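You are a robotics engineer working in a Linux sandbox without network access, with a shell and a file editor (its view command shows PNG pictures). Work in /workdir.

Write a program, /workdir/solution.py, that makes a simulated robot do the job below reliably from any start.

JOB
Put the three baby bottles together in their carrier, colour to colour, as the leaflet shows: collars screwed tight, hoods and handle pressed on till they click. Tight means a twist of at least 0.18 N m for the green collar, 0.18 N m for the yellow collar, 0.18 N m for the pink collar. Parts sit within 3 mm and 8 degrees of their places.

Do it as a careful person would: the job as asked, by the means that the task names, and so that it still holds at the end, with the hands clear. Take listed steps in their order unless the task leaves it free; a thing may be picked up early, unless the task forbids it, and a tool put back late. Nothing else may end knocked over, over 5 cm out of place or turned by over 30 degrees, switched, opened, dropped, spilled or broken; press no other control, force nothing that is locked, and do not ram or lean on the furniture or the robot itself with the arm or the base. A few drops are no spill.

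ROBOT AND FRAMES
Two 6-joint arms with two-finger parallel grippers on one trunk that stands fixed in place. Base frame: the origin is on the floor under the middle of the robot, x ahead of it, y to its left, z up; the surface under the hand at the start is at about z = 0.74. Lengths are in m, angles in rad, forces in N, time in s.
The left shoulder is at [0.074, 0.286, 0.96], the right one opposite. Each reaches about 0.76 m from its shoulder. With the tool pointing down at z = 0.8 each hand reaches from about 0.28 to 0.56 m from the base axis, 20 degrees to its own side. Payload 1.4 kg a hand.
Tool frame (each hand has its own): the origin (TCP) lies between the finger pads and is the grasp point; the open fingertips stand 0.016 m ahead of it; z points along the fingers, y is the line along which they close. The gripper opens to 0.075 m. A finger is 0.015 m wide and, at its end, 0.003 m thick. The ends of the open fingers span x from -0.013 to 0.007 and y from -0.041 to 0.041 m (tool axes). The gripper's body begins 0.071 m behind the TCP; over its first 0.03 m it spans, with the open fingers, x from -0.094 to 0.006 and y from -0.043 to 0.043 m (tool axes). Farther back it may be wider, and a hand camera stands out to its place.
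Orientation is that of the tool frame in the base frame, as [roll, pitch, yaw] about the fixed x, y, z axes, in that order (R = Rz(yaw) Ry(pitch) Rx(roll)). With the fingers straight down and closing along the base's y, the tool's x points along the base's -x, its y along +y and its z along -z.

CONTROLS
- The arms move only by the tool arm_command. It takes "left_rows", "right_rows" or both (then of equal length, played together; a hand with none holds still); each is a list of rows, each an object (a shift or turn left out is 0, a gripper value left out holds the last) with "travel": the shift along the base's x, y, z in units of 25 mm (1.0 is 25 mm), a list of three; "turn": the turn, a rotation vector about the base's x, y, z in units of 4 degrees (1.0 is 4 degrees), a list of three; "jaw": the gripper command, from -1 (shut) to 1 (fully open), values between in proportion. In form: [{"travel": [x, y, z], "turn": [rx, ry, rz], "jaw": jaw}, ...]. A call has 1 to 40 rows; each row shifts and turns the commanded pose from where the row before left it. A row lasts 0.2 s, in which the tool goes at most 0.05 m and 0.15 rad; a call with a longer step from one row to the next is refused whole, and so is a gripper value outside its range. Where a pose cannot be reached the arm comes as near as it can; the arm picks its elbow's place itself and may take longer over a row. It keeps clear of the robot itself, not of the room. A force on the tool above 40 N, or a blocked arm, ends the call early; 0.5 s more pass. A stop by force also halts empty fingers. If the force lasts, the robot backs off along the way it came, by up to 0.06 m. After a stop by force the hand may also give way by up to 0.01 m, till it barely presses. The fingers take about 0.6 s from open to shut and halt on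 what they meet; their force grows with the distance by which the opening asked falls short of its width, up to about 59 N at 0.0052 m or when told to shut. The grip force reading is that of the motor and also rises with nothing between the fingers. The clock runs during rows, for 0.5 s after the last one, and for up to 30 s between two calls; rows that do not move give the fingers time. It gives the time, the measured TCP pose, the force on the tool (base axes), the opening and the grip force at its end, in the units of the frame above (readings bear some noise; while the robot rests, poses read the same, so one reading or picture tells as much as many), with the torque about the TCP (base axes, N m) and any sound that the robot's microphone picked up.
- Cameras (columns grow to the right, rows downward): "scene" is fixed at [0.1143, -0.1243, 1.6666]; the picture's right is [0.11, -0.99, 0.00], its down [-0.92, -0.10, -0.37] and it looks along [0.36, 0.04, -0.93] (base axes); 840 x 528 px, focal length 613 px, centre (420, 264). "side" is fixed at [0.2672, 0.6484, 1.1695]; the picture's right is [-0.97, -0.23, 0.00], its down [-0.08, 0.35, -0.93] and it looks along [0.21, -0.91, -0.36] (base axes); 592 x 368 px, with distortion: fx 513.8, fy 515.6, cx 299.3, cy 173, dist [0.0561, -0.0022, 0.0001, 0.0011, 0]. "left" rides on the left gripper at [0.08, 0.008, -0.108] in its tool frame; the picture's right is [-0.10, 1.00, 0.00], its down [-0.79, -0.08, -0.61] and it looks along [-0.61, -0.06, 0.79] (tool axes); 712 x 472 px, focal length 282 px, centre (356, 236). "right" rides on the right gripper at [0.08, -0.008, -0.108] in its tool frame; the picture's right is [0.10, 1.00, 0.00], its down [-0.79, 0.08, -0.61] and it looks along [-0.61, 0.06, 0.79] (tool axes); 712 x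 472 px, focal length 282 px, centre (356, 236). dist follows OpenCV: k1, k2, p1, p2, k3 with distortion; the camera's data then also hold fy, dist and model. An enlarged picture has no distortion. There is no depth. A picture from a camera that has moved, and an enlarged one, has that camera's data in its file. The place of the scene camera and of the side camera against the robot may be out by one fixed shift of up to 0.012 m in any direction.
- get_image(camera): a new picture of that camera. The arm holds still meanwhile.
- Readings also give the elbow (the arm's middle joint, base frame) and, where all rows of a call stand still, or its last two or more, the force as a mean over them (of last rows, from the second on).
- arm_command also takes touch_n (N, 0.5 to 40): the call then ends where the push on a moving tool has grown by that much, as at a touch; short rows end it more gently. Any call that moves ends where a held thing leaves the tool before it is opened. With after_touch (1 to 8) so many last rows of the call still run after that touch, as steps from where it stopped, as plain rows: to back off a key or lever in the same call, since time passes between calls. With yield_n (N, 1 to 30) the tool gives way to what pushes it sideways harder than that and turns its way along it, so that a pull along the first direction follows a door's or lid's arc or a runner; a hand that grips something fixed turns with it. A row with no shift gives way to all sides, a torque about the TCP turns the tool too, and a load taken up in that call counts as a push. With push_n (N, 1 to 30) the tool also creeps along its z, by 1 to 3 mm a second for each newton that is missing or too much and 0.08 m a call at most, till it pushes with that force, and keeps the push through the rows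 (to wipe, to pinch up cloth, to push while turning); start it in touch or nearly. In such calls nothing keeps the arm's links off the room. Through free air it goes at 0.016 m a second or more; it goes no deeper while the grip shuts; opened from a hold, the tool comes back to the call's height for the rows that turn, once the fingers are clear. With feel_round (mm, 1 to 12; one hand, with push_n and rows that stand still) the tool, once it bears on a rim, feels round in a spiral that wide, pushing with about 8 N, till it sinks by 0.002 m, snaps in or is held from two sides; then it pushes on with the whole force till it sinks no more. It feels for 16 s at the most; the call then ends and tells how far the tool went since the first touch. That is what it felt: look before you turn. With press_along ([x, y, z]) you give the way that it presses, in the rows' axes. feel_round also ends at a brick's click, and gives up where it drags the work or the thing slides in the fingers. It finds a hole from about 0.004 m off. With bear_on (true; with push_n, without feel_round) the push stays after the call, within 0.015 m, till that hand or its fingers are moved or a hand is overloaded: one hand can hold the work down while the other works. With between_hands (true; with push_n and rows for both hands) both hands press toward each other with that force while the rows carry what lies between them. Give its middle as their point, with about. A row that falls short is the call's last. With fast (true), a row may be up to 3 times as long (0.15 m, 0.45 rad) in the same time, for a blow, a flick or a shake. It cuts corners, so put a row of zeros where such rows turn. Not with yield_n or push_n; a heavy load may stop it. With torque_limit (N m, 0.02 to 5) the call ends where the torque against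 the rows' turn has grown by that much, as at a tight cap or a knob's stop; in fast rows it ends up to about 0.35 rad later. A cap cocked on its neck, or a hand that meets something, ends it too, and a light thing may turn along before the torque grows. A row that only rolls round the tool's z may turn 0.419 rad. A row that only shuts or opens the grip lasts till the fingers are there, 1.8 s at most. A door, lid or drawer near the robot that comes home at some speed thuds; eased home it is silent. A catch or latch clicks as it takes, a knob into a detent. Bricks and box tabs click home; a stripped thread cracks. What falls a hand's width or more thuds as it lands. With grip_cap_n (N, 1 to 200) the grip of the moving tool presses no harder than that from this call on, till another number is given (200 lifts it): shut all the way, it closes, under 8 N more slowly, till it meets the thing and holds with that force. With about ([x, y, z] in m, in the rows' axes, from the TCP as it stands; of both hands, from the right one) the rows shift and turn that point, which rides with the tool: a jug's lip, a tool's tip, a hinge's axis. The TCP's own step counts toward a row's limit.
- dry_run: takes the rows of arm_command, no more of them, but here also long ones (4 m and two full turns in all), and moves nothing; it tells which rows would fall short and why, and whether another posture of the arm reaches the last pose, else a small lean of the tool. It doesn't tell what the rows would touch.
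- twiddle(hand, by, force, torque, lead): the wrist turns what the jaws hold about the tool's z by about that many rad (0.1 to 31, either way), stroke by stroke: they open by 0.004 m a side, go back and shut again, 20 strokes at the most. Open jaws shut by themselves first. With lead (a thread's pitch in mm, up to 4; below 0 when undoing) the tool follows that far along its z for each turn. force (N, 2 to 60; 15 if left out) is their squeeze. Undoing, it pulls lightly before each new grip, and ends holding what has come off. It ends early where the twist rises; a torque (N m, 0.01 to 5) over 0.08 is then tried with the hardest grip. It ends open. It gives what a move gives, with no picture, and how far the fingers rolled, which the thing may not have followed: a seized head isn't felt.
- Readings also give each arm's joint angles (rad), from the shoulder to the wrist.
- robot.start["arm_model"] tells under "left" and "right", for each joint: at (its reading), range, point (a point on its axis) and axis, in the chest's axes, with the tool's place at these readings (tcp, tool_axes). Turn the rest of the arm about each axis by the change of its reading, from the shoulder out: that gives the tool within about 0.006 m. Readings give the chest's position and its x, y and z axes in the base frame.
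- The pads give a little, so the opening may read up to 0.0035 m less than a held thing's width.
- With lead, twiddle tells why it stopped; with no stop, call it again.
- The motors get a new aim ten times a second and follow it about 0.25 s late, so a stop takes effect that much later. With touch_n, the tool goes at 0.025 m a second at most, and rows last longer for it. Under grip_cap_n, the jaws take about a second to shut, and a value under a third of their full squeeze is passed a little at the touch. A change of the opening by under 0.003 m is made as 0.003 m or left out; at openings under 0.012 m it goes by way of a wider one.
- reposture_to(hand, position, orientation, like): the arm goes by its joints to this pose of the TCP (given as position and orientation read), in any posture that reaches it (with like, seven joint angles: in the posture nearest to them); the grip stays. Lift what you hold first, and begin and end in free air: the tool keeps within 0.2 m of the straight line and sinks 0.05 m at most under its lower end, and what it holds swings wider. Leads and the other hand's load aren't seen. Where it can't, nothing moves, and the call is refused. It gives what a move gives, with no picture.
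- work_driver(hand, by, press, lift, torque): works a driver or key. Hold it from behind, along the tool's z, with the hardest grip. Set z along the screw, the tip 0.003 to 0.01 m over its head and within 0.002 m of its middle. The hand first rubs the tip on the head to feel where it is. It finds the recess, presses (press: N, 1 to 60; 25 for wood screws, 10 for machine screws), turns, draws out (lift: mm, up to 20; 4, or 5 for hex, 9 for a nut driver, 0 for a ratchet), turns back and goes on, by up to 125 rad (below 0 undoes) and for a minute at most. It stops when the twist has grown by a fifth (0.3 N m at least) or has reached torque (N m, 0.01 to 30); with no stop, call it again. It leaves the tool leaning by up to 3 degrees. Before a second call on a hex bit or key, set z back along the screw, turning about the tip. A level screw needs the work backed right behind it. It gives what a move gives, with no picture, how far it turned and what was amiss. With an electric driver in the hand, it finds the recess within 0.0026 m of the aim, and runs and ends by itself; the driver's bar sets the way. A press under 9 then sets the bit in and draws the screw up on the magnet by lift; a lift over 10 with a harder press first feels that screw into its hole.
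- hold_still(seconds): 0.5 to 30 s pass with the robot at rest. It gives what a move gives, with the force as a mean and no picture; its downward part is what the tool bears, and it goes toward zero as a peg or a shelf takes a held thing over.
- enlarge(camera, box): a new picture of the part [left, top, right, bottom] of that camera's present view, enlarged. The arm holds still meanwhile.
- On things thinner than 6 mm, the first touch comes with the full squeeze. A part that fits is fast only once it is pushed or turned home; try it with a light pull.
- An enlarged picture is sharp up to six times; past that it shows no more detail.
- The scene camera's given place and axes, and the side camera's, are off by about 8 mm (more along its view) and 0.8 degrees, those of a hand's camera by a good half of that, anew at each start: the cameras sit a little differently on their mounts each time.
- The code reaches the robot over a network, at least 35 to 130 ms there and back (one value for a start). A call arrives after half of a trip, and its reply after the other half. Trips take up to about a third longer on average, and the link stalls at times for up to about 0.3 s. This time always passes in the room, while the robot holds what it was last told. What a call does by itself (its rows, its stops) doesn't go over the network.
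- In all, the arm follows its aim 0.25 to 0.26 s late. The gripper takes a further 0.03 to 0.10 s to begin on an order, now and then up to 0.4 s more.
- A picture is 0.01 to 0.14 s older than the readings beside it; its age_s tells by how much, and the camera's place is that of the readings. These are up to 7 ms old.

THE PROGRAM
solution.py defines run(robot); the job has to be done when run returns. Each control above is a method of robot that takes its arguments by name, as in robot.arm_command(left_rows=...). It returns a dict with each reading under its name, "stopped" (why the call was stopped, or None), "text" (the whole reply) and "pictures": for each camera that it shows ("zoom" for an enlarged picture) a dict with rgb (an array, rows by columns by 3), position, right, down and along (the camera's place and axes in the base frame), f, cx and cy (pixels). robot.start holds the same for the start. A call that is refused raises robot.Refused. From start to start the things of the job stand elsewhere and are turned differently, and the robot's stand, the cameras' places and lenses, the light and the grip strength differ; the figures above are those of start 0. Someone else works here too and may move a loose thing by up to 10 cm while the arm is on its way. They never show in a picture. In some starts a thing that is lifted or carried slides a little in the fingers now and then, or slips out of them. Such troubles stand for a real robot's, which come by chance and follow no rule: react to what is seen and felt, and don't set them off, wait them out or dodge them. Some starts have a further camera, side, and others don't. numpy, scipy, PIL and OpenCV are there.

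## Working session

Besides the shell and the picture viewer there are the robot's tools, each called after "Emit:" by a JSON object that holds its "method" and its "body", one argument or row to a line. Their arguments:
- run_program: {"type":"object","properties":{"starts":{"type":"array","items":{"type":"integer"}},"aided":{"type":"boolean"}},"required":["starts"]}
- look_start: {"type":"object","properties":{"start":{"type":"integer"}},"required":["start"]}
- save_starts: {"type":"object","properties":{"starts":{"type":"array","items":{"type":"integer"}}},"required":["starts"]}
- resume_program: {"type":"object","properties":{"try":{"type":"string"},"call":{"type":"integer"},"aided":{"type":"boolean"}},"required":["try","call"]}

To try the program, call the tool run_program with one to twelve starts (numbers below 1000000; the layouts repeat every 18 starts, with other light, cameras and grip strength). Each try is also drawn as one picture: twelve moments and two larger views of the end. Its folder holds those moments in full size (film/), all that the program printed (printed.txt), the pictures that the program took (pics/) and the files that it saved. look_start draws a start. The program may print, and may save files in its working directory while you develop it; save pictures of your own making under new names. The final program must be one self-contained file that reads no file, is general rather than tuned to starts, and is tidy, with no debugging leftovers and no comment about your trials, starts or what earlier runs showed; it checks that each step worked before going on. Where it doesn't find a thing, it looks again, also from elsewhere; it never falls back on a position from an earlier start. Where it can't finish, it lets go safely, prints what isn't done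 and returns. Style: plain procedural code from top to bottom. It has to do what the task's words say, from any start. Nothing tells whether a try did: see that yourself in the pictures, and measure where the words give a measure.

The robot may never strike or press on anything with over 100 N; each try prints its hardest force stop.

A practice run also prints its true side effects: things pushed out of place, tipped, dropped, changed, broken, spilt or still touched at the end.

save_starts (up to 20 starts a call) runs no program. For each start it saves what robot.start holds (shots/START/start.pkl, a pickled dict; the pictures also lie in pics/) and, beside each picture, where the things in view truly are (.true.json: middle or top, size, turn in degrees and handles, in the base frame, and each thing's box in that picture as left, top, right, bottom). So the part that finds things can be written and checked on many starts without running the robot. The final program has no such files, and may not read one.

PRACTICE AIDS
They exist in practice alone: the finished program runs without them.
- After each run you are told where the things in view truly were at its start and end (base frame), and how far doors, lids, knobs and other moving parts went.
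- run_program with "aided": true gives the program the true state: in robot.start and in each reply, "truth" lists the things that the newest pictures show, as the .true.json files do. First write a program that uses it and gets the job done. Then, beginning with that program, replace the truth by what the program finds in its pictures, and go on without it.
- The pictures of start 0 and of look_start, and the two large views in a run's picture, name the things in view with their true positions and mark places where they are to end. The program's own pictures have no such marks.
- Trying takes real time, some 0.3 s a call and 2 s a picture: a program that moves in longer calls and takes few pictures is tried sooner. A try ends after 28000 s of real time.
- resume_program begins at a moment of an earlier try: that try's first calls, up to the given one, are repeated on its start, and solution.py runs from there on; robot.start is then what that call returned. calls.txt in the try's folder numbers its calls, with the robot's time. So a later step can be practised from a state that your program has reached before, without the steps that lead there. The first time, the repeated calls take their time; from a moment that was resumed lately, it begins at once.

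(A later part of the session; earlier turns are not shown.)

```bash
cd /workdir; ls; ls src dev; wc -l src/*.py dev/*.py; cat src/a_base.py src/b_shapes.py
```

```text
dev
m.sh
pics
runs
shots
solution.py
src
start0
view
dev:
__pycache__
an1.py
an2.py
an3.py
an4.py
an5.py
an6.py
bundle.py
fing.py
fing2.py
fitprof.py
handview.py
kin.py
lay.py
mont.py
mv.py
prof.py
rect.py
sv.py
t_find.py
tools.py
vis.py

src:
__pycache__
a_base.py
b_shapes.py
c_estimate.py
d_motion.py
e_room.py
f_find.py
  159 src/a_base.py
  190 src/b_shapes.py
  362 src/c_estimate.py
  109 src/d_motion.py
   51 src/e_room.py
  135 src/f_find.py
   14 dev/an1.py
   14 dev/an2.py
   20 dev/an3.py
   21 dev/an4.py
   23 dev/an5.py
   39 dev/an6.py
   56 dev/bundle.py
   20 dev/fing.py
   57 dev/fing2.py
   39 dev/fitprof.py
   20 dev/handview.py
   54 dev/kin.py
   13 dev/lay.py
   14 dev/mont.py
   26 dev/mv.py
   15 dev/prof.py
   27 dev/rect.py
   18 dev/sv.py
   21 dev/t_find.py
  152 dev/tools.py
  178 dev/vis.py
 1847 total
"""Assembles three baby bottles in their carrier with two arms and their cameras."""
import itertools

import cv2
import numpy as np
from scipy.linalg import expm
from scipy.spatial import ConvexHull
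from scipy.spatial.transform import Rotation

MM = 0.001
DEG = np.pi / 180
TABLE = 0.74
UP = np.array([0.0, 0.0, 1.0])
HANDS = ('left', 'right')
SIDE = {'left': 1, 'right': -1}
OTHER = {'left': 'right', 'right': 'left'}

job = {}  # the robot, its last reply, the parts and the running estimate of where everything is


# ---------------------------------------------------------------- geometry

def unit(v):
    return v / np.maximum(np.linalg.norm(v, axis=-1, keepdims=True), 1e-12)


def rot(vector):
    return Rotation.from_rotvec(vector).as_matrix()


def rotvec(R):
    return Rotation.from_matrix(R).as_rotvec()


def skew(v):
    return np.array([[0, -v[2], v[1]], [v[2], 0, -v[0]], [-v[1], v[0], 0]])


def pose(p, R=np.eye(3)):
    T = np.eye(4)
    T[:3, :3], T[:3, 3] = R, p
    return T


def inverse(T):
    return pose(-T[:3, :3].T @ T[:3, 3], T[:3, :3].T)


def apply(T, points):
    return points @ T[:3, :3].T + T[:3, 3]


def raised(T, height):
    return pose(UP * height) @ T


def screw(twist):
    """The motion that a twist (shift, turn) makes."""
    M = np.zeros((4, 4))
    M[:3, :3], M[:3, 3] = skew(twist[3:]), twist[:3]
    return expm(M)


def adjoint(T):
    """Carries twists from the frame T to the frame that T is given in."""
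    A = np.zeros((6, 6))
    A[:3, :3] = A[3:, 3:] = T[:3, :3]
    A[:3, 3:] = skew(T[:3, 3]) @ T[:3, :3]
    return A


def leaning(yaw, tilt):
    """Tool axes with the fingers leaning from straight down towards the heading yaw."""
    return rot(UP * yaw) @ rot([0, -tilt, 0]) @ np.diag([-1.0, 1.0, -1.0])


def between(A, B, shares):
    """Poses on the straight way from A to B."""
    poses = np.tile(np.eye(4), (len(shares), 1, 1))
    poses[:, :3, 3] = A[:3, 3] + np.outer(shares, B[:3, 3] - A[:3, 3])
    poses[:, :3, :3] = rot(np.outer(shares, rotvec(B[:3, :3] @ A[:3, :3].T))) @ A[:3, :3]
    return poses


def line(A, B, shift, turn):
    """Poses from A (left out) to B in steps no longer than shift and turn."""
    size = max(np.linalg.norm(B[:3, 3] - A[:3, 3]) / shift, np.linalg.norm(rotvec(B[:3, :3] @ A[:3, :3].T)) / turn)
    count = int(size) + 1
    return between(A, B, np.arange(1, count + 1) / count)


# ---------------------------------------------------------------- the arms

UPPER_ARM, FOREARM, ELBOW_BEND = 0.264, 0.2522, 0.2402
JOINT_LOW = np.array([-2.5, -1.536, 0.24, -1.536, -1.536, -2.059])
JOINT_HIGH = np.array([2.5, 2.059, 3.054, 1.536, 1.536, 2.059])


def arm_base(hand):
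    return np.array([0.06, 0.3 * SIDE[hand], 0.96])


def heading(hand, point):
    x, y = (point - arm_base(hand))[:2]
    return np.arctan2(y, x)


def posture(hand, T):
    """Joint places, axes and angles for one or many tool poses, and the slack to the nearest limit."""
    x, z, tcp = T[..., :3, 0], T[..., :3, 2], T[..., :3, 3]
    base = arm_base(hand) + 0 * tcp
    wrist = tcp - 0.1664 * z - 0.0438 * x
    out = unit((wrist - base) * [1, 1, 0])
    across = np.cross(UP, out)
    sideways = (z * across).sum(-1)
    ahead = unit(z - sideways[..., None] * across)
    under = np.cross(across, ahead)
    shoulder, knuckle = base + 0.02 * out, wrist - 0.074 * ahead
    span = knuckle - shoulder
    length = np.linalg.norm(span, axis=-1)
    bend = np.arccos(np.clip((length ** 2 - UPPER_ARM ** 2 - FOREARM ** 2) / (2 * UPPER_ARM * FOREARM), -1, 1))
    lean = np.arctan2((span * out).sum(-1), span[..., 2]) - np.arctan2(FOREARM * np.sin(bend), UPPER_ARM + FOREARM * np.cos(bend))
    elbow = shoulder + UPPER_ARM * (np.sin(lean)[..., None] * out + np.cos(lean)[..., None] * UP)
    pitch = np.arctan2(-ahead[..., 2], (ahead * out).sum(-1)) - (lean + bend + ELBOW_BEND - np.pi / 2)
    roll = np.arctan2((np.cross(under, x) * z).sum(-1), (under * x).sum(-1))
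    angles = np.stack([np.arctan2(out[..., 1], out[..., 0]), lean, bend + ELBOW_BEND, pitch, np.arcsin(sideways), roll], -1)
    slack = np.minimum(np.minimum(angles - JOINT_LOW, JOINT_HIGH - angles).min(-1) * 0.15, UPPER_ARM + FOREARM - length)
    return {'points': np.stack([base, shoulder, elbow, knuckle, wrist, wrist], -2), 'angles': angles, 'slack': slack,
            'axes': np.stack([UP + 0 * tcp, across, across, across, -under, z], -2)}


def joint_twists(arm):
    return np.c_[np.cross(arm['points'], arm['axes']), arm['axes']]


def turned_by(arm, angles, T):
    """The tool pose T after each joint has turned on by the given angle."""
    for twist in (joint_twists(arm) * angles[:, None])[::-1]:
        T = screw(twist) @ T
    return T


def gravity_load(arm):
    """Rough torque of the arm's own weight on each joint."""
    P, A = arm['points'], arm['axes']
    masses = ((1.0, (P[1] + P[2]) / 2, 2), (1.0, (P[2] + P[3]) / 2, 3), (0.5, P[4], 4), (1.0, P[5] + 0.025 * A[5], 6))
    load = np.zeros(6)
    for mass, centre, joints in masses:
        load[:joints] += (np.cross(centre - P, -9.8 * mass * UP) * A).sum(1)[:joints]
    return load


def read_pose(hand):
    reply = job['reply']
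    return pose(reply[hand + '_position'], Rotation.from_euler('xyz', reply[hand + '_orientation']).as_matrix())


def opening(hand):
    return job['reply'][hand + '_width']
from a_base import *
# ---------------------------------------------------------------- the parts' shapes

# (radius, height) in mm, from the middle of the underside round the outside to the top or to the rim of the bore
PROFILES = {
    'bottle': [(0, 0), (21, 0), (23.3, 1.1), (24.1, 3.5), (24.1, 86.3), (23.2, 90.8), (21.2, 93.8), (18.6, 97.5), (17.6, 100),
               (17.6, 112), (14.1, 112)],
    'vent': [(0, 0), (13.1, 0), (13.8, 0.7), (13.8, 11), (17.3, 11), (17.3, 13), (8.3, 13), (8.3, 16.2), (7.5, 17), (3, 17)],
    'teat': [(0, 0), (17.2, 0), (17.2, 2.6), (11.8, 2.6), (11.8, 8.1), (10.6, 14.5), (4.9, 24.6), (4.9, 28), (5.5, 31),
             (4.8, 34), (0, 36)],
    'collar': [(0, 0), (22.2, 0), (22.2, 10), (19.8, 10), (19.8, 17.4), (19.2, 18), (12, 18)],
    'hood': [(0, 0), (22.4, 0), (22.5, 12.2), (16, 43), (0, 43)],
    'handle': [(0, 0), (15.1, 0), (15.1, 2), (9.4, 18.2), (7.1, 18.2), (7.1, 150), (15, 161), (15, 170), (11.5, 175), (0, 175)],
    'ring': [(0, 0), (27.6, 0), (27.6, 19.6), (27.2, 20), (26, 20)],
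    'peg': [(0, 0), (5.6, 0), (5.6, 16.8), (4.4, 18), (0, 18)],
}
TEAT_WIDTH = 23.6 * MM   # where it is gripped; the rubber squashes as a whole
COLOURS = ('green', 'yellow', 'pink')
PLATE = 7 * MM
RING_AT = {colour: np.array([x * MM, -19.8 * MM, PLATE]) for colour, x in zip(COLOURS, (-76, 0, 76))}
PEG_AT = np.array([0, 35.2 * MM, PLATE])
# hue in degrees and saturation, under white light
TINTS = {'green': (137, 0.52), 'yellow': (46.5, 0.75), 'pink': (335, 0.54), 'blue': (217, 0.63), 'amber': (37, 0.48),
         'pale green': (139, 0.28), 'pale yellow': (52, 0.48), 'pale pink': (333, 0.26)}


def make_shape(profile):
    points = np.array(profile, float) * MM
    steps = np.diff(points, axis=0)
    normals = unit(np.c_[steps[:, 1], -steps[:, 0]])
    if points[-1, 0] > 0:
        normals = np.r_[normals, [[-1.0, 0.0]]]
    heights = np.linspace(0, points[:, 1].max(), 400)
    radii = np.zeros_like(heights)
    for i in np.flatnonzero(steps[:, 1] > 0):
        span = (heights >= points[i, 1]) & (heights <= points[i + 1, 1])
        radii[span] = np.maximum(radii[span], np.interp(heights[span], points[i:i + 2, 1], points[i:i + 2, 0]))
    return {'points': points, 'normals': normals, 'heights': heights, 'radii': radii, 'height': heights[-1], 'radius': radii.max()}


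SHAPES = {kind: make_shape(profile) for kind, profile in PROFILES.items()}


def covers(shape, foot, axis, points, eye, margin, behind=False):
    """Which points the part hides from the eye or, with behind, which points have the part as their backdrop."""
    ray = unit(eye - points) * (-1 if behind else 1)
    offset = points - foot
    z0, dz = offset @ axis, ray @ axis
    flat0, flat = offset - np.outer(z0, axis), ray - np.outer(dz, axis)
    a, b, c = np.maximum((flat * flat).sum(1), 1e-9), (flat0 * flat).sum(1), (flat0 * flat0).sum(1)
    root = np.sqrt(np.maximum(b * b - a * (c - (shape['radius'] + max(margin, 0)) ** 2), 0))
    dz = np.where(abs(dz) < 1e-6, 1e-6, dz)
    ends = np.sort([-z0 / dz, (shape['height'] - z0) / dz], axis=0)
    enter = np.maximum(np.maximum((-b - root) / a, ends[0]), 0.5 * MM)
    leave = np.minimum(np.minimum((-b + root) / a, ends[1]), np.inf if behind else np.linalg.norm(eye - points, axis=1))
    hit = np.zeros(len(points), bool)
    k = np.flatnonzero(leave > enter)
    if len(k):
        t = enter[k, None] + (leave - enter)[k, None] * np.linspace(0.01, 0.99, 40)
        radius = np.sqrt(np.maximum(a[k, None] * t * t + 2 * b[k, None] * t + c[k, None], 0))
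        hit[k] = (radius < np.interp(z0[k, None] + t * dz[k, None], shape['heights'], shape['radii']) + margin).any(1)
    return hit


def outline(shape, foot, axis, eye, gap):
    """Points on the outline that the eye sees, the way along it, the way out of the part, and which lie on the bore."""
    rise = (eye - foot) @ axis
    near = eye - foot - rise * axis + 1e-7
    distance, near = np.linalg.norm(near), unit(near)
    side = np.cross(axis, near)
    P, N = shape['points'], shape['normals']
    rows = []
    for i in range(1, len(N)):
        if N[i - 1, 0] * N[i, 1] <= N[i - 1, 1] * N[i, 0]:
            continue
        (r, z), bore = P[i], i == len(P) - 1
        angle = np.linspace(0, 2 * np.pi, max(12, int(2 * np.pi * r / gap)), endpoint=False)
        below, above = (n[0] * (distance * np.cos(angle) - r) + n[1] * (rise - z) > 0 for n in N[i - 1:i + 1])
        angle = angle[below if bore else below != above]
        out = np.outer(np.cos(angle), near) + np.outer(np.sin(angle), side)
        n = N[i - 1] + N[i]
        rows.append(np.c_[foot + z * axis + r * out, np.cross(axis, out), -out if bore else n[0] * out + n[1] * axis, 0 * angle + bore])
    for i in range(len(P) - 1):
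        if abs(N[i, 0]) < 1e-6:
            continue
        cosine = (N[i, 0] * P[i, 0] - N[i, 1] * (rise - P[i, 1])) / (N[i, 0] * distance)
        step = P[i + 1] - P[i]
        count = int(np.linalg.norm(step) / gap + 0.5)
        if abs(cosine) >= 1 or not count:
            continue
        spots = P[i] + np.outer((np.arange(count) + 0.5) / count, step)
        for sign in (-1, 1):
            out = cosine * near + sign * np.sqrt(1 - cosine ** 2) * side
            ways = np.r_[unit(step[0] * out + step[1] * axis), N[i, 0] * out + N[i, 1] * axis, 0]
            rows.append(np.c_[foot + spots @ np.array([out, axis]), np.tile(ways, (count, 1))])
    rows = np.concatenate(rows)
    points, outward, bore = rows[:, :3], unit(rows[:, 6:9]), rows[:, 9] > 0
    keep = ~covers(shape, foot, axis, points, eye, -0.2 * MM)
    keep &= bore | ~covers(shape, foot, axis, points + 0.6 * MM * outward, eye, -0.2 * MM, behind=True)
    return {'points': points[keep], 'along': rows[keep, 3:6], 'outward': outward[keep], 'bore': bore[keep]}


def only(edge, keep):
    return {name: values[keep] for name, values in edge.items()}


# ---------------------------------------------------------------- pictures

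def project(view, points):
    """Pixel places and depths of points."""
    local = (points - view['T'][:3, 3]) @ view['T'][:3, :3]
    return view['centre'] + view['f'] * local[..., :2] / np.maximum(local[..., 2:], MM), local[..., 2]


def in_picture(view, pixels, depth, border=2):
    size = np.array(view['rgb'].shape[1::-1])
    return (depth > 0.02) & ((pixels > border) & (pixels < size - 1 - border)).all(-1)


def ramp(values, low, high):
    return np.clip((values - low) / (high - low), 0, 1)


def likeness(rgb, tint):
    """How well each pixel fits a tint, from 0 to 1."""
    hsv = cv2.cvtColor(np.ascontiguousarray(rgb, np.float32), cv2.COLOR_RGB2HSV)
    hue, saturation, value = hsv[..., 0], hsv[..., 1], hsv[..., 2]
    if tint == 'black':
        return ramp(value, 0.4, 0.3)
    if tint == 'white':
        return ramp(saturation, 0.2, 0.1) * ramp(value, 0.25, 0.4)
    middle, usual = TINTS[tint]
    off = (hue - middle) * np.float32(DEG)
    along, across = saturation * np.cos(off) / usual, saturation * abs(np.sin(off))
    return ramp(along, 0.5, 0.72) * ramp(along, 1.75, 1.4) * ramp(across, 0.11, 0.055) * ramp(value, 0.08, 0.16)


def white_of(rgb):
    """The colour that white things have in a picture of the table."""
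    rgb = rgb[::4, ::4].astype(np.float32) / 255
    hsv = cv2.cvtColor(rgb, cv2.COLOR_RGB2HSV)
    usable = (hsv[..., 1] < 0.35) & (hsv[..., 2] < 0.98)
    bright = rgb[usable & (hsv[..., 2] >= np.percentile(hsv[..., 2][usable], 65))]
    return np.median(bright / bright.mean(1, keepdims=True), axis=0)


def sample(image, pixels):
    """The image's values at pixel places of any shape."""
    flat = pixels.reshape(len(pixels), -1, 2).astype(np.float32)
    values = cv2.remap(image, flat[..., 0], flat[..., 1], cv2.INTER_LINEAR, borderMode=cv2.BORDER_REPLICATE)
    return values.reshape(pixels.shape[:-1] + image.shape[2:])


def edge_normals(view, edge):
    """Pixel places of outline points and the way out of the part in the picture."""
    pixels = project(view, edge['points'])[0]
    normals = unit(project(view, edge['points'] + 1e-4 * edge['along'])[0] - pixels)[:, ::-1] * [1, -1]
    outward = project(view, edge['points'] + 1e-4 * edge['outward'])[0] - pixels
    return pixels, normals * np.where((outward * normals).sum(1) < 0, -1, 1)[:, None]


def match_edges(view, edge, colour, reach):
    """Seeks the part's border within reach pixels of each outline point: where it lies along the normal, and how surely."""
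    pixels, normals = edge_normals(view, edge)
    steps = np.arange(-int(reach) - 4, int(reach) + 5.0)
    strips = (pixels[:, None, None] + steps[:, None, None] * normals[:, None, None]
              + np.array([-1.0, 0, 1])[:, None] * (normals[:, ::-1] * [1, -1])[:, None, None])
    rgb = sample(view['rgb'], strips).mean(2)
    like = likeness(rgb, colour)
    change = np.linalg.norm(rgb[:, 2:] - rgb[:, :-2], axis=2)
    middle, offsets = change[:, 3:-3], steps[4:-4]
    inside, outside = np.maximum(like[:, 2:-6], like[:, 1:-7]), np.minimum(like[:, 6:-2], like[:, 7:-1])
    inside = np.maximum(inside, 0.4 * ramp(rgb[:, 1:-7].max(2), 0.25, 0.15))   # in deep shade the tint can't be told
    score = ((middle >= change[:, 2:-4]) & (middle > change[:, 4:-2])) * np.minimum(middle / 0.12, 1) * (0.1 + inside)
    score *= np.where(edge['bore'][:, None], 1, 1 - 0.7 * outside) * (0.7 + 0.3 * np.minimum(middle / 0.4, 1))
    score *= np.exp(-0.5 * (offsets / (0.8 * reach)) ** 2)
    rows, best = np.arange(len(pixels)), score.argmax(1)
    a, b, c = change[rows, best + 2], change[rows, best + 3], change[rows, best + 4]
    found = offsets[best] + np.clip(0.5 * (a - c) / np.minimum(a - 2 * b + c, -1e-6), -0.5, 0.5)
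    sure = score[rows, best]
    return {'points': edge['points'], 'normals': normals, 'goal': (pixels * normals).sum(1) + found,
            'weight': (sure > 0.15) * np.minimum(1.5 * sure, 1)}


def misfit(view, points, match):
    """By how many pixels each point misses its border, and how a twist of the part changes that."""
    pixels, depth = project(view, points)
    normals = match['normals']
    slope = np.c_[normals * view['f'], -((pixels - view['centre']) * normals).sum(1)] / depth[:, None] @ view['T'][:3, :3].T
    return match['goal'] - (pixels * normals).sum(1), np.c_[slope, np.cross(points, slope)]
```

```bash
cd /workdir; cat src/c_estimate.py src/d_motion.py
```

```text
from b_shapes import *
# ---------------------------------------------------------------- the running estimate
# One Kalman filter holds the errors of both arms, of the cameras' mounts and of every part's pose.

JITTER = np.array([4, 3, 3, 4, 4, 4]) * 1e-3
ARM_ERRORS = np.r_[0.015, 0.03, 0.03, 0.05, 0.03, 0.03,      # joint offsets
                   0, 0.002, 0.004, 0.015, 0.015, 0,         # sag for each N m of load
                   JITTER,                                   # play, which changes as a joint moves
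                   0.012, 0.012, 0.012, 0.015, 0.015, 0]     # place and lean of the arm's base
MOUNT_ERRORS = {'scene': [0.008, 0.008, 0.014, 0.012, 0.012, 0.012], 'left': [0.004, 0.004, 0.006, 0.005, 0.005, 0.005]}
MOUNT_ERRORS['right'] = MOUNT_ERRORS['left']

# a finger in mm: tool x, distance from its inner face, tool z
FINGER_OUTSIDE = np.array([(6.5, 0, 16.5), (6.5, 2.7, 16.5), (6.5, 7.5, -10.4), (6.5, 20.8, -42)]) * MM
FINGER_INSIDE = np.array([(-4.6, 0, 16), (-13, 0, 8), (-26, 0.5, -8), (-40, 1.9, -20)]) * MM
# its cross-sections: tool z, x of the back edge, thickness
FINGER_SLICES = np.array([(16.5, -5, 2.7), (8, -13, 4.3), (-10.4, -29, 7.5), (-48, -80, 23.5), (-62, -94, 23.5)]) * MM


def new_slot(sigmas):
    """Adds unknowns to the estimate and gives their place in it."""
    size, count = len(job['x']), len(sigmas)
    job['x'], job['P'] = np.pad(job['x'], (0, count)), np.pad(job['P'], (0, count))
    job['P'][size:, size:] = np.diag(np.square(sigmas))
    return slice(size, size + count)


def camera_pose(picture):
    axes = np.array([picture['right'], picture['down'], picture['along']]).T
    return pose(picture['position'], Rotation.from_matrix(axes).as_matrix())


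def start_estimate():
    job.update(x=np.zeros(0), P=np.zeros((0, 0)), parts=[], mount={})
    job['arm slot'] = {hand: new_slot(ARM_ERRORS) for hand in HANDS}
    job['mount slot'] = {camera: new_slot(sigmas) for camera, sigmas in MOUNT_ERRORS.items()}
    for camera in MOUNT_ERRORS:
        picture = job['robot'].get_image(camera=camera)['pictures'][camera]
        carrier = read_pose(camera) if camera in HANDS else np.eye(4)
        job['mount'][camera] = {'T': inverse(carrier) @ camera_pose(picture), 'f': picture['f'], 'white': white_of(picture['rgb']),
                                'centre': np.array([picture['cx'], picture['cy']]), 'size': np.array(picture['rgb'].shape[1::-1])}


def hand_frame(hand, reading=None):
    """The true tool pose for a reading, and how it depends on the unknowns. With no hand, the base frame."""
    J = np.zeros((6, len(job['x'])))
    if hand not in HANDS:
        return np.eye(4), J
    reading = read_pose(hand) if reading is None else reading
    arm, slot = posture(hand, reading), job['arm slot'][hand]
    joints = np.c_[np.eye(6), np.diag(gravity_load(arm)), np.eye(6)]
    base = adjoint(pose(arm_base(hand)))
    errors = job['x'][slot]
    J[:, slot] = np.c_[joint_twists(arm).T @ joints, base]
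    return screw(base @ errors[18:]) @ turned_by(arm, joints @ errors[:18], reading), J


def tool_pose(hand):
    return hand_frame(hand)[0]


def reading_for(hand, T):
    """What the arm reads when its tool truly is at T."""
    reading = T
    for _ in range(3):
        reading = reading @ inverse(hand_frame(hand, reading)[0]) @ T
    return reading


def all_frames():
    return {holder: hand_frame(holder) for holder in HANDS + (None,)}


def riding(frame, local, slot):
    """Pose and dependence on the unknowns of something that rides on a frame."""
    T, J = frame[0] @ local @ screw(job['x'][slot]), frame[1].copy()
    J[:, slot] += adjoint(T)
    return T, J


def part_frame(part, frames=None):
    return riding(frames[part['holder']] if frames else hand_frame(part['holder']), part['local'], part['slot'])


def part_pose(part):
    return part_frame(part)[0]


def camera_frame(camera, frames=None):
    frame = frames[camera if camera in HANDS else None] if frames else hand_frame(camera)
    return riding(frame, job['mount'][camera]['T'], job['mount slot'][camera])


def add_part(kind, colour, T, sigmas, holder=None):
    """A new part; its pieces are (shape, colour, foot in the part's frame)."""
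    if kind == 'carrier':
        pieces = [('ring', tint, foot) for tint, foot in RING_AT.items()] + [('peg', 'white', PEG_AT)]
    else:
        pieces = [(kind, 'pale ' + colour if kind in ('bottle', 'hood') else colour, np.zeros(3))] if kind in SHAPES else []
    return {'kind': kind, 'colour': colour, 'name': f'{colour} {kind}', 'pieces': pieces, 'holder': holder,
            'local': T, 'slot': new_slot(sigmas), 'seen': 0, 'fit': 0.0}


def loosen(part, sigmas):
    """Allows for the part having shifted and turned along its own axes."""
    job['P'][part['slot'], part['slot']] += np.diag(np.square(sigmas))


def put_at(part, T, sigmas):
    """Forgets what was known of a part's pose and takes it to be at T."""
    slot = part['slot']
    job['x'][slot] = job['P'][slot] = job['P'][:, slot] = 0
    part.update(holder=None, local=T)
    loosen(part, sigmas)


def pass_to(part, holder):
    """From now on the part rides on this hand or, with None, stays where it is."""
    T, J = part_frame(part)
    carrier, carrier_J = hand_frame(holder)
    change = np.eye(len(job['x']))
    change[part['slot']] = adjoint(inverse(T)) @ (J - carrier_J)
    job['P'] = change @ job['P'] @ change.T
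    job['x'][part['slot']] = 0
    part.update(holder=holder, local=inverse(carrier) @ T)


def measure(J, miss, sigmas):
    """Takes in that J times the unknowns' errors equals miss."""
    gain = np.linalg.solve(J @ job['P'] @ J.T + np.diag(np.square(sigmas)), J @ job['P']).T
    job['x'] = job['x'] + gain @ miss
    job['P'] = job['P'] - gain @ J @ job['P']
    job['P'] = (job['P'] + job['P'].T) / 2


def joints_moved(hand, angles):
    """Forgets the play of each joint as far as it has turned."""
    kept = np.exp(-np.sqrt(abs(angles) / 0.3))
    index = job['arm slot'][hand].start + 12 + np.arange(6)
    job['x'][index] *= kept
    job['P'][index] *= kept[:, None]
    job['P'][:, index] *= kept
    job['P'][index, index] += JITTER ** 2 * (1 - kept ** 2)


# ---------------------------------------------------------------- fitting the estimate to a picture

def slab(upper, lower):
    return ConvexHull([(x, y, z) for z, back, thick in (upper, lower) for x in (back, 6.5 * MM) for y in (0, thick)]).equations


FINGER_HULLS = [slab(FINGER_SLICES[i], FINGER_SLICES[i + 1]) for i in range(len(FINGER_SLICES) - 1)]
PALM_HULL = ConvexHull([(x, y, z) for x in (-0.094, 0.009) for y in (-0.048, 0.048) for z in (-0.056, -0.1)]).equations


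def hull_covers(hull, points, eye):
    at_eye, at_point = hull[:, :3] @ eye + hull[:, 3] - 0.6 * MM, points @ hull[:, :3].T + hull[:, 3] - 0.6 * MM
    crossing = at_eye / np.where(abs(at_eye - at_point) < 1e-9, 1e-9, at_eye - at_point)
    enter = np.where(at_eye > 0, np.where(at_point > 0, 2, crossing), 0).max(1)
    return enter < np.where((at_eye <= 0) & (at_point > 0), crossing, 1).min(1)


def hands_cover(frames, points, eye):
    """Which points the grippers hide from the eye."""
    hidden = np.zeros(len(points), bool)
    for hand in HANDS:
        local = apply(inverse(frames[hand][0]), np.r_[[eye], points])
        hidden |= hull_covers(PALM_HULL, local[1:], local[0])
        for sign in (-1, 1):
            finger = local * [1, sign, 1] - [0, opening(hand) / 2, 0]
            for hull in FINGER_HULLS:
                hidden |= hull_covers(hull, finger[1:], finger[0])
    return hidden


def finger_outline(hand):
    rows = []
    for sign in (-1, 1):
        for corners, outward, counts in ((FINGER_OUTSIDE, [0, sign, 1], (3, 14, 16)), (FINGER_INSIDE, [-0.3, -sign, 0], (4, 8, 6))):
            corners = (corners + [0, opening(hand) / 2, 0]) * [1, sign, 1]
            for start, end, count in zip(corners, corners[1:], counts):
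                points = np.linspace(start, end, count + 2)[1:-1]
                rows.append(np.c_[points, np.tile(np.r_[unit(end - start), outward], (count, 1))])
    rows = np.concatenate(rows)
    return {'points': rows[:, :3], 'along': rows[:, 3:6], 'outward': rows[:, 6:], 'bore': np.zeros(len(rows), bool)}


def moved(edge, T):
    return dict(edge, points=apply(T, edge['points']), along=edge['along'] @ T[:3, :3].T, outward=edge['outward'] @ T[:3, :3].T)


def solids(frames):
    """Every piece of every part as (part, shape, colour, foot, axis)."""
    found = []
    for part in job['parts']:
        T = part_frame(part, frames)[0]
        found += [(part, SHAPES[shape], colour, apply(T, foot), T[:3, 2]) for shape, colour, foot in part['pieces']]
    return found


def visible_edges(view, part, frames, pieces, border=2):
    """The outlines of a part's pieces that the camera should see, as (colour, outline in the part's frame)."""
    if part['kind'] == 'fingers':
        return [('black', finger_outline(part['holder']))]
    T, eye = part_frame(part, frames)[0], view['T'][:3, 3]
    edges = []
    for name, colour, foot in part['pieces']:
        shape, foot, axis = SHAPES[name], apply(T, foot), T[:3, 2]
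        middle = foot + axis * shape['height'] / 2
        pixel, depth = project(view, middle)
        size = np.hypot(shape['radius'], shape['height'] / 2)
        if not in_picture(view, pixel, depth, border - 1.5 * view['f'] * size / max(depth, 0.02)):
            continue
        edge = outline(shape, foot, axis, eye, max(0.8 * MM, 3 * depth / view['f']))
        if part['kind'] == 'teat' and part['holder']:
            across = frames[part['holder']][0][:3, 1]
            squash = max(0, 1 - (opening(part['holder']) + 1.5 * MM) / TEAT_WIDTH)
            edge['points'] -= squash * np.outer((edge['points'] - foot) @ across, across)
        edge = only(edge, in_picture(view, *project(view, edge['points']), border))
        for _, other, _, other_foot, other_axis in pieces:
            off = other_foot + other_axis * other['height'] / 2 - middle
            close = np.linalg.norm(np.cross(off, unit(eye - middle))) < size + np.hypot(other['radius'], other['height'] / 2)
            if close and len(edge['points']) and not (other is shape and np.allclose(other_foot, foot)):
                edge = only(edge, ~covers(other, other_foot, other_axis, edge['points'], eye, 0.2 * MM))
        edge = only(edge, ~hands_cover(frames, edge['points'], eye))
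        if len(edge['points']) >= 4:
            edges.append((colour, moved(edge, inverse(T))))
    return edges


def colour_map(view, colour):
    if colour not in view:
        view[colour] = likeness(view['rgb'], colour)
    return view[colour]


def rough_fit(view, parts):
    """Shifts the parts' outlines over the picture, as far as their places are in doubt, till they cover their colours."""
    frames = all_frames()
    view['T'], camera_J = camera_frame(view['camera'], frames)
    pieces = solids(frames)
    edges = [visible_edges(view, part, frames, pieces, -20) for part in parts]
    shown = [(part, edge) for part, edge in zip(parts, edges) if edge]
    for group in [[pair for pair in shown if pair[0]['holder'] is None]] + [[pair] for pair in shown]:
        outlines, slopes = [], []
        for part, edge in group:
            T, J = part_frame(part, frames)
            outlines += [(colour, moved(each, T)) for colour, each in edge]
            middle = outlines[-1][1]['points'].mean(0)
            slopes.append(misfit(view, np.array([middle, middle]), {'normals': np.eye(2), 'goal': 0})[1] @ (J - camera_J))
        if not group:
            continue
        slope = np.mean(slopes, axis=0)
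        doubt = slope @ job['P'] @ slope.T
        radius = min(3.5 * np.sqrt(np.linalg.eigvalsh(doubt)[1]), 150)
        if radius < 10:
            continue
        grid = np.linspace(-radius, radius, 31)
        shifts, depth = np.stack(np.meshgrid(grid, grid), -1).reshape(-1, 2), max(2, radius / 15)
        score, count = np.zeros(len(shifts)), 0
        for colour, edge in outlines:
            pixels, normals = (values[::2, None] for values in edge_normals(view, edge))
            inside, outside = (sample(colour_map(view, colour), pixels + sign * depth * normals + shifts) for sign in (-1, 1))
            score, count = score + (inside * (1 - outside)).sum(0), count + len(pixels)
        score = score / count - 0.012 * (shifts @ np.linalg.inv(doubt + 4 * np.eye(2)) * shifts).sum(1)
        if score.max() > 0.25 and count >= 10:
            measure(slope, shifts[score.argmax()], [1 + depth] * 2)
            frames = all_frames()
            view['T'], camera_J = camera_frame(view['camera'], frames)


def model_error(view, T):
    """How far one picture can mislead about a part's pose, as a twist's covariance."""
    ray = T[:3, 3] - view['T'][:3, 3]
    distance, ray = np.linalg.norm(ray), unit(ray)
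    error = np.diag([(0.1 * MM + 0.15 * distance / view['f']) ** 2] * 3 + [0.004 ** 2] * 3)
    error[:3, :3] += np.outer(ray, ray) * (0.005 * distance) ** 2
    A = adjoint(pose(T[:3, 3]))
    return A @ error @ A.T


def fine_fit(view, parts, x0, reaches):
    """Draws the outlines onto the picture's edges. Gives the new covariance and notes how well each part fits."""
    P, count = job['P'], len(parts)
    blocks = [slice(6 * i, 6 * i + 6) for i in range(count)]
    slack = np.zeros(6 * count)
    frames = all_frames()
    view['T'], camera_J = camera_frame(view['camera'], frames)
    for number, reach in enumerate(reaches):
        if number % 2 == 0:
            pieces = solids(frames)
            edges = [visible_edges(view, part, frames, pieces) for part in parts]
        matches = []
        for part, block, edge in zip(parts, blocks, edges):
            T = screw(slack[block]) @ part_frame(part, frames)[0]
            matches.append([dict(match_edges(view, moved(each, T), colour, reach), points=each['points']) for colour, each in edge])
        for spread in reach * np.array([0.5, 0.3, 0.2]):
            M, H, S = np.zeros((6 * count, len(x0))), np.zeros((6 * count, 6 * count)), np.zeros((6 * count, 6 * count))
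            pull = np.zeros(6 * count)
            for part, block, found in zip(parts, blocks, matches):
                T, J = part_frame(part, frames)
                M[block], S[block, block] = J - camera_J, model_error(view, T)
                tolerance = 1 + 0.2 * MM * view['f'] / np.linalg.norm(T[:3, 3] - view['T'][:3, 3])
                scale = max(spread, 0.6 * tolerance)
                part['seen'] = good = 0
                for match in found:
                    miss, slope = misfit(view, apply(screw(slack[block]) @ T, match['points']), match)
                    weight = match['weight'] / (1 + (miss / scale) ** 2) ** 2 / (2 * scale) ** 2
                    H[block, block] += slope.T @ (slope * weight[:, None])
                    pull[block] += slope.T @ (weight * miss)
                    part['seen'] += len(miss)
                    good += ((abs(miss) < tolerance) & (match['weight'] > 0.3)).sum()
                part['fit'] = good / max(part['seen'], 1)
            system = np.eye(6 * count) + H @ (M @ P @ M.T + S)
            share = np.linalg.solve(system, pull + H @ (M @ (job['x'] - x0) + slack))
            job['x'], slack = x0 + P @ M.T @ share, S @ share
            frames = all_frames()
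            view['T'], camera_J = camera_frame(view['camera'], frames)
    P = P - P @ M.T @ np.linalg.solve(system, H @ M @ P)
    return (P + P.T) / 2


def observe(view, parts, rough=True):
    """Updates the estimate from a picture; parts that don't fit it are left out."""
    x0, P0 = job['x'].copy(), job['P']
    for part in parts:
        part.update(seen=0, fit=0.0)
    if rough:
        rough_fit(view, parts)
    job['P'] = P0
    frames = all_frames()
    pieces, view['T'] = solids(frames), camera_frame(view['camera'], frames)[0]
    parts = [part for part in parts if visible_edges(view, part, frames, pieces)]
    reaches = (12, 8, 5, 3) if rough else (5, 3)
    while parts:
        P = fine_fit(view, parts, x0, reaches)
        fitting = [part for part in parts if part['fit'] > 0.5 and part['seen'] >= 12]
        if len(fitting) == len(parts):
            job['P'] = P
            return
        parts, reaches = fitting, (4,)
    job['x'] = x0


def take_picture(camera, middle=None, zoom=1):
    """A picture, enlarged about the given point if zoom is more than 1."""
    mount = job['mount'][camera]
    T = camera_frame(camera)[0]
    if zoom > 1:
        half = mount['size'] / zoom / 2
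        centre = np.clip(project(dict(mount, T=T), middle)[0], half, mount['size'] - half)
        picture = job['robot'].enlarge(camera=camera, box=np.r_[centre - half, centre + half].tolist())['pictures']['zoom']
    else:
        picture = job['robot'].get_image(camera=camera)['pictures'][camera]
    return {'camera': camera, 'T': T, 'rgb': picture['rgb'].astype(np.float32) / (255 * mount['white']), 'f': picture['f'],
            'centre': np.array([picture['cx'], picture['cy']]) - 0.5}


def look(camera, middle=None, zoom=1):
    view = take_picture(camera, middle, zoom)
    observe(view, job['parts'])
    return view
from c_estimate import *
# ---------------------------------------------------------------- moving a hand

STIFFNESS = np.array([80.0, 80, 80, 10, 10, 10])       # N m for each radian that a joint trails its command
STICTION = np.array([3, 13, 8, 8, 7, 6]) * 1e-3        # how far it trails before it moves


def trail(hand):
    """By how much each joint trails its command."""
    return posture(hand, job['aim'][hand])['angles'] - posture(hand, read_pose(hand))['angles']


def take_reply(reply):
    """Keeps the estimate and the commanded poses in step with what a call has done."""
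    before = {hand: posture(hand, read_pose(hand))['angles'] for hand in HANDS}
    job['reply'] = reply
    for hand in HANDS:
        joints_moved(hand, posture(hand, read_pose(hand))['angles'] - before[hand])
    if 'log' in job: job['log'].append((dict(job['aim']), {k: v for k, v in job['reply'].items() if k not in ('pictures', 'truth')}))  # DEV
    if 'short' in reply['text']: print('SHORT', [l for l in reply['text'].splitlines() if 'short' in l])  # DEV
    return reply['stopped'] or ('out of reach' if 'out of reach' in reply['text'] else None)


def rows_through(hand, aims):
    """Rows that take the command through these poses, in the whole steps that the arm counts in."""
    rows = []
    for aim in aims:
        for goal in line(job['aim'][hand], aim, 0.045, 0.14):
            T = job['aim'][hand]
            shift, turn = np.round(goal[:3, 3] - T[:3, 3], 4), np.round(rotvec(goal[:3, :3] @ T[:3, :3].T), 3)
            job['aim'][hand] = pose(T[:3, 3] + shift, rot(turn) @ T[:3, :3])
            rows.append({'travel': (shift / 0.025).tolist(), 'turn': (turn / (4 * DEG)).tolist()})
    return rows


def command(hand, aims, jaw=None, **options):
    """Sends the hand's command through these poses. Gives why it was stopped, or None."""
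    rows = rows_through(hand, aims)
    if jaw is not None:
        rows[0]['jaw'] = jaw
    for first in range(0, len(rows), 40):
        stopped = take_reply(job['robot'].arm_command(**{hand + '_rows': rows[first:first + 40]}, **options))
        if stopped:
            job['aim'][hand] = read_pose(hand)
            return stopped
    return None


def move(hand, goals, step=0.03, push=None, **options):
    """Goes through true tool poses in straight lines, leading each joint by as much as it will trail.
    With push, a twist's counterpart (force, torque about the origin), the hand bears on what it meets."""
    path = [read_pose(hand)]
    for goal in goals:
        path += list(line(path[-1], reading_for(hand, goal), step, min(0.11, 4 * step)))
    arms = [posture(hand, T) for T in path]
    lead = np.clip(trail(hand) - job['droop'][hand] - job['bearing'][hand], -STICTION, STICTION)
    aims = []
    for before, arm, T in zip(arms, arms[1:], path[1:]):
        turn = arm['angles'] - before['angles']
        lead = np.clip(lead + np.sign(turn) * np.maximum(abs(turn) - 0.0008, 0) * STICTION / 0.004, -STICTION, STICTION)
        bearing = np.zeros(6) if push is None else joint_twists(arm) @ push / STIFFNESS
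        aims.append(turned_by(arm, job['droop'][hand] + lead + bearing, T))
    stopped = command(hand, aims, **options)
    job['bearing'][hand] = bearing * (not stopped)
    if push is None and not stopped:
        lag = trail(hand) - job['droop'][hand]
        job['droop'][hand] = np.clip(job['droop'][hand] + lag - np.clip(lag, -STICTION, STICTION), -0.03, 0.03)
    return stopped


def pressing(point, force, torque=0.0):
    """A push straight down through a point, with a torque about the upright."""
    return np.r_[-force * UP, np.cross(point, -force * UP) + torque * UP]


def settle(hand, goal, tolerance, tries=6):
    """Corrects the tool's place in free air till it is within tolerance of the goal."""
    for _ in range(tries):
        T = tool_pose(hand)
        miss = (goal[:3, 3] - T[:3, 3]) * [1, 1, 0.7]
        if np.linalg.norm(miss) < tolerance and np.linalg.norm(rotvec(goal[:3, :3] @ T[:3, :3].T)) < 0.02:
            return True
        move(hand, [goal], 0.01)
    return False


def jaw_for(width):
    return float(np.clip(width / 0.0375 - 1, -1, 1))


def set_jaws(hand, width, **options):
    return command(hand, [job['aim'][hand]], jaw_for(width), **options)


def start_job(robot):
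    job.update(robot=robot, reply=robot.start)
    job['aim'] = {hand: read_pose(hand) for hand in HANDS}
    job['droop'] = {hand: np.zeros(6) for hand in HANDS}
    job['bearing'] = {hand: np.zeros(6) for hand in HANDS}
    start_estimate()


def creep(hand, goal):
    """Comes down onto the goal with the four big joints all sliding, which is how they stop most evenly."""
    arm = posture(hand, read_pose(hand))
    way = np.sign(posture(hand, raised(read_pose(hand), 0.01))['angles'] - arm['angles'])
    back = np.r_[1, way[1:4], 0, 0] * [0.006, 0.018, 0.02, 0.02, 0, 0]
    move(hand, [turned_by(arm, back, goal), turned_by(arm, back / 3, goal), turned_by(arm, back / 6, goal), goal], 0.003)
    job['droop'][hand] += 0.4 * abs(np.sign(back)) * (trail(hand) - job['droop'][hand] + np.sign(back) * STICTION)
```

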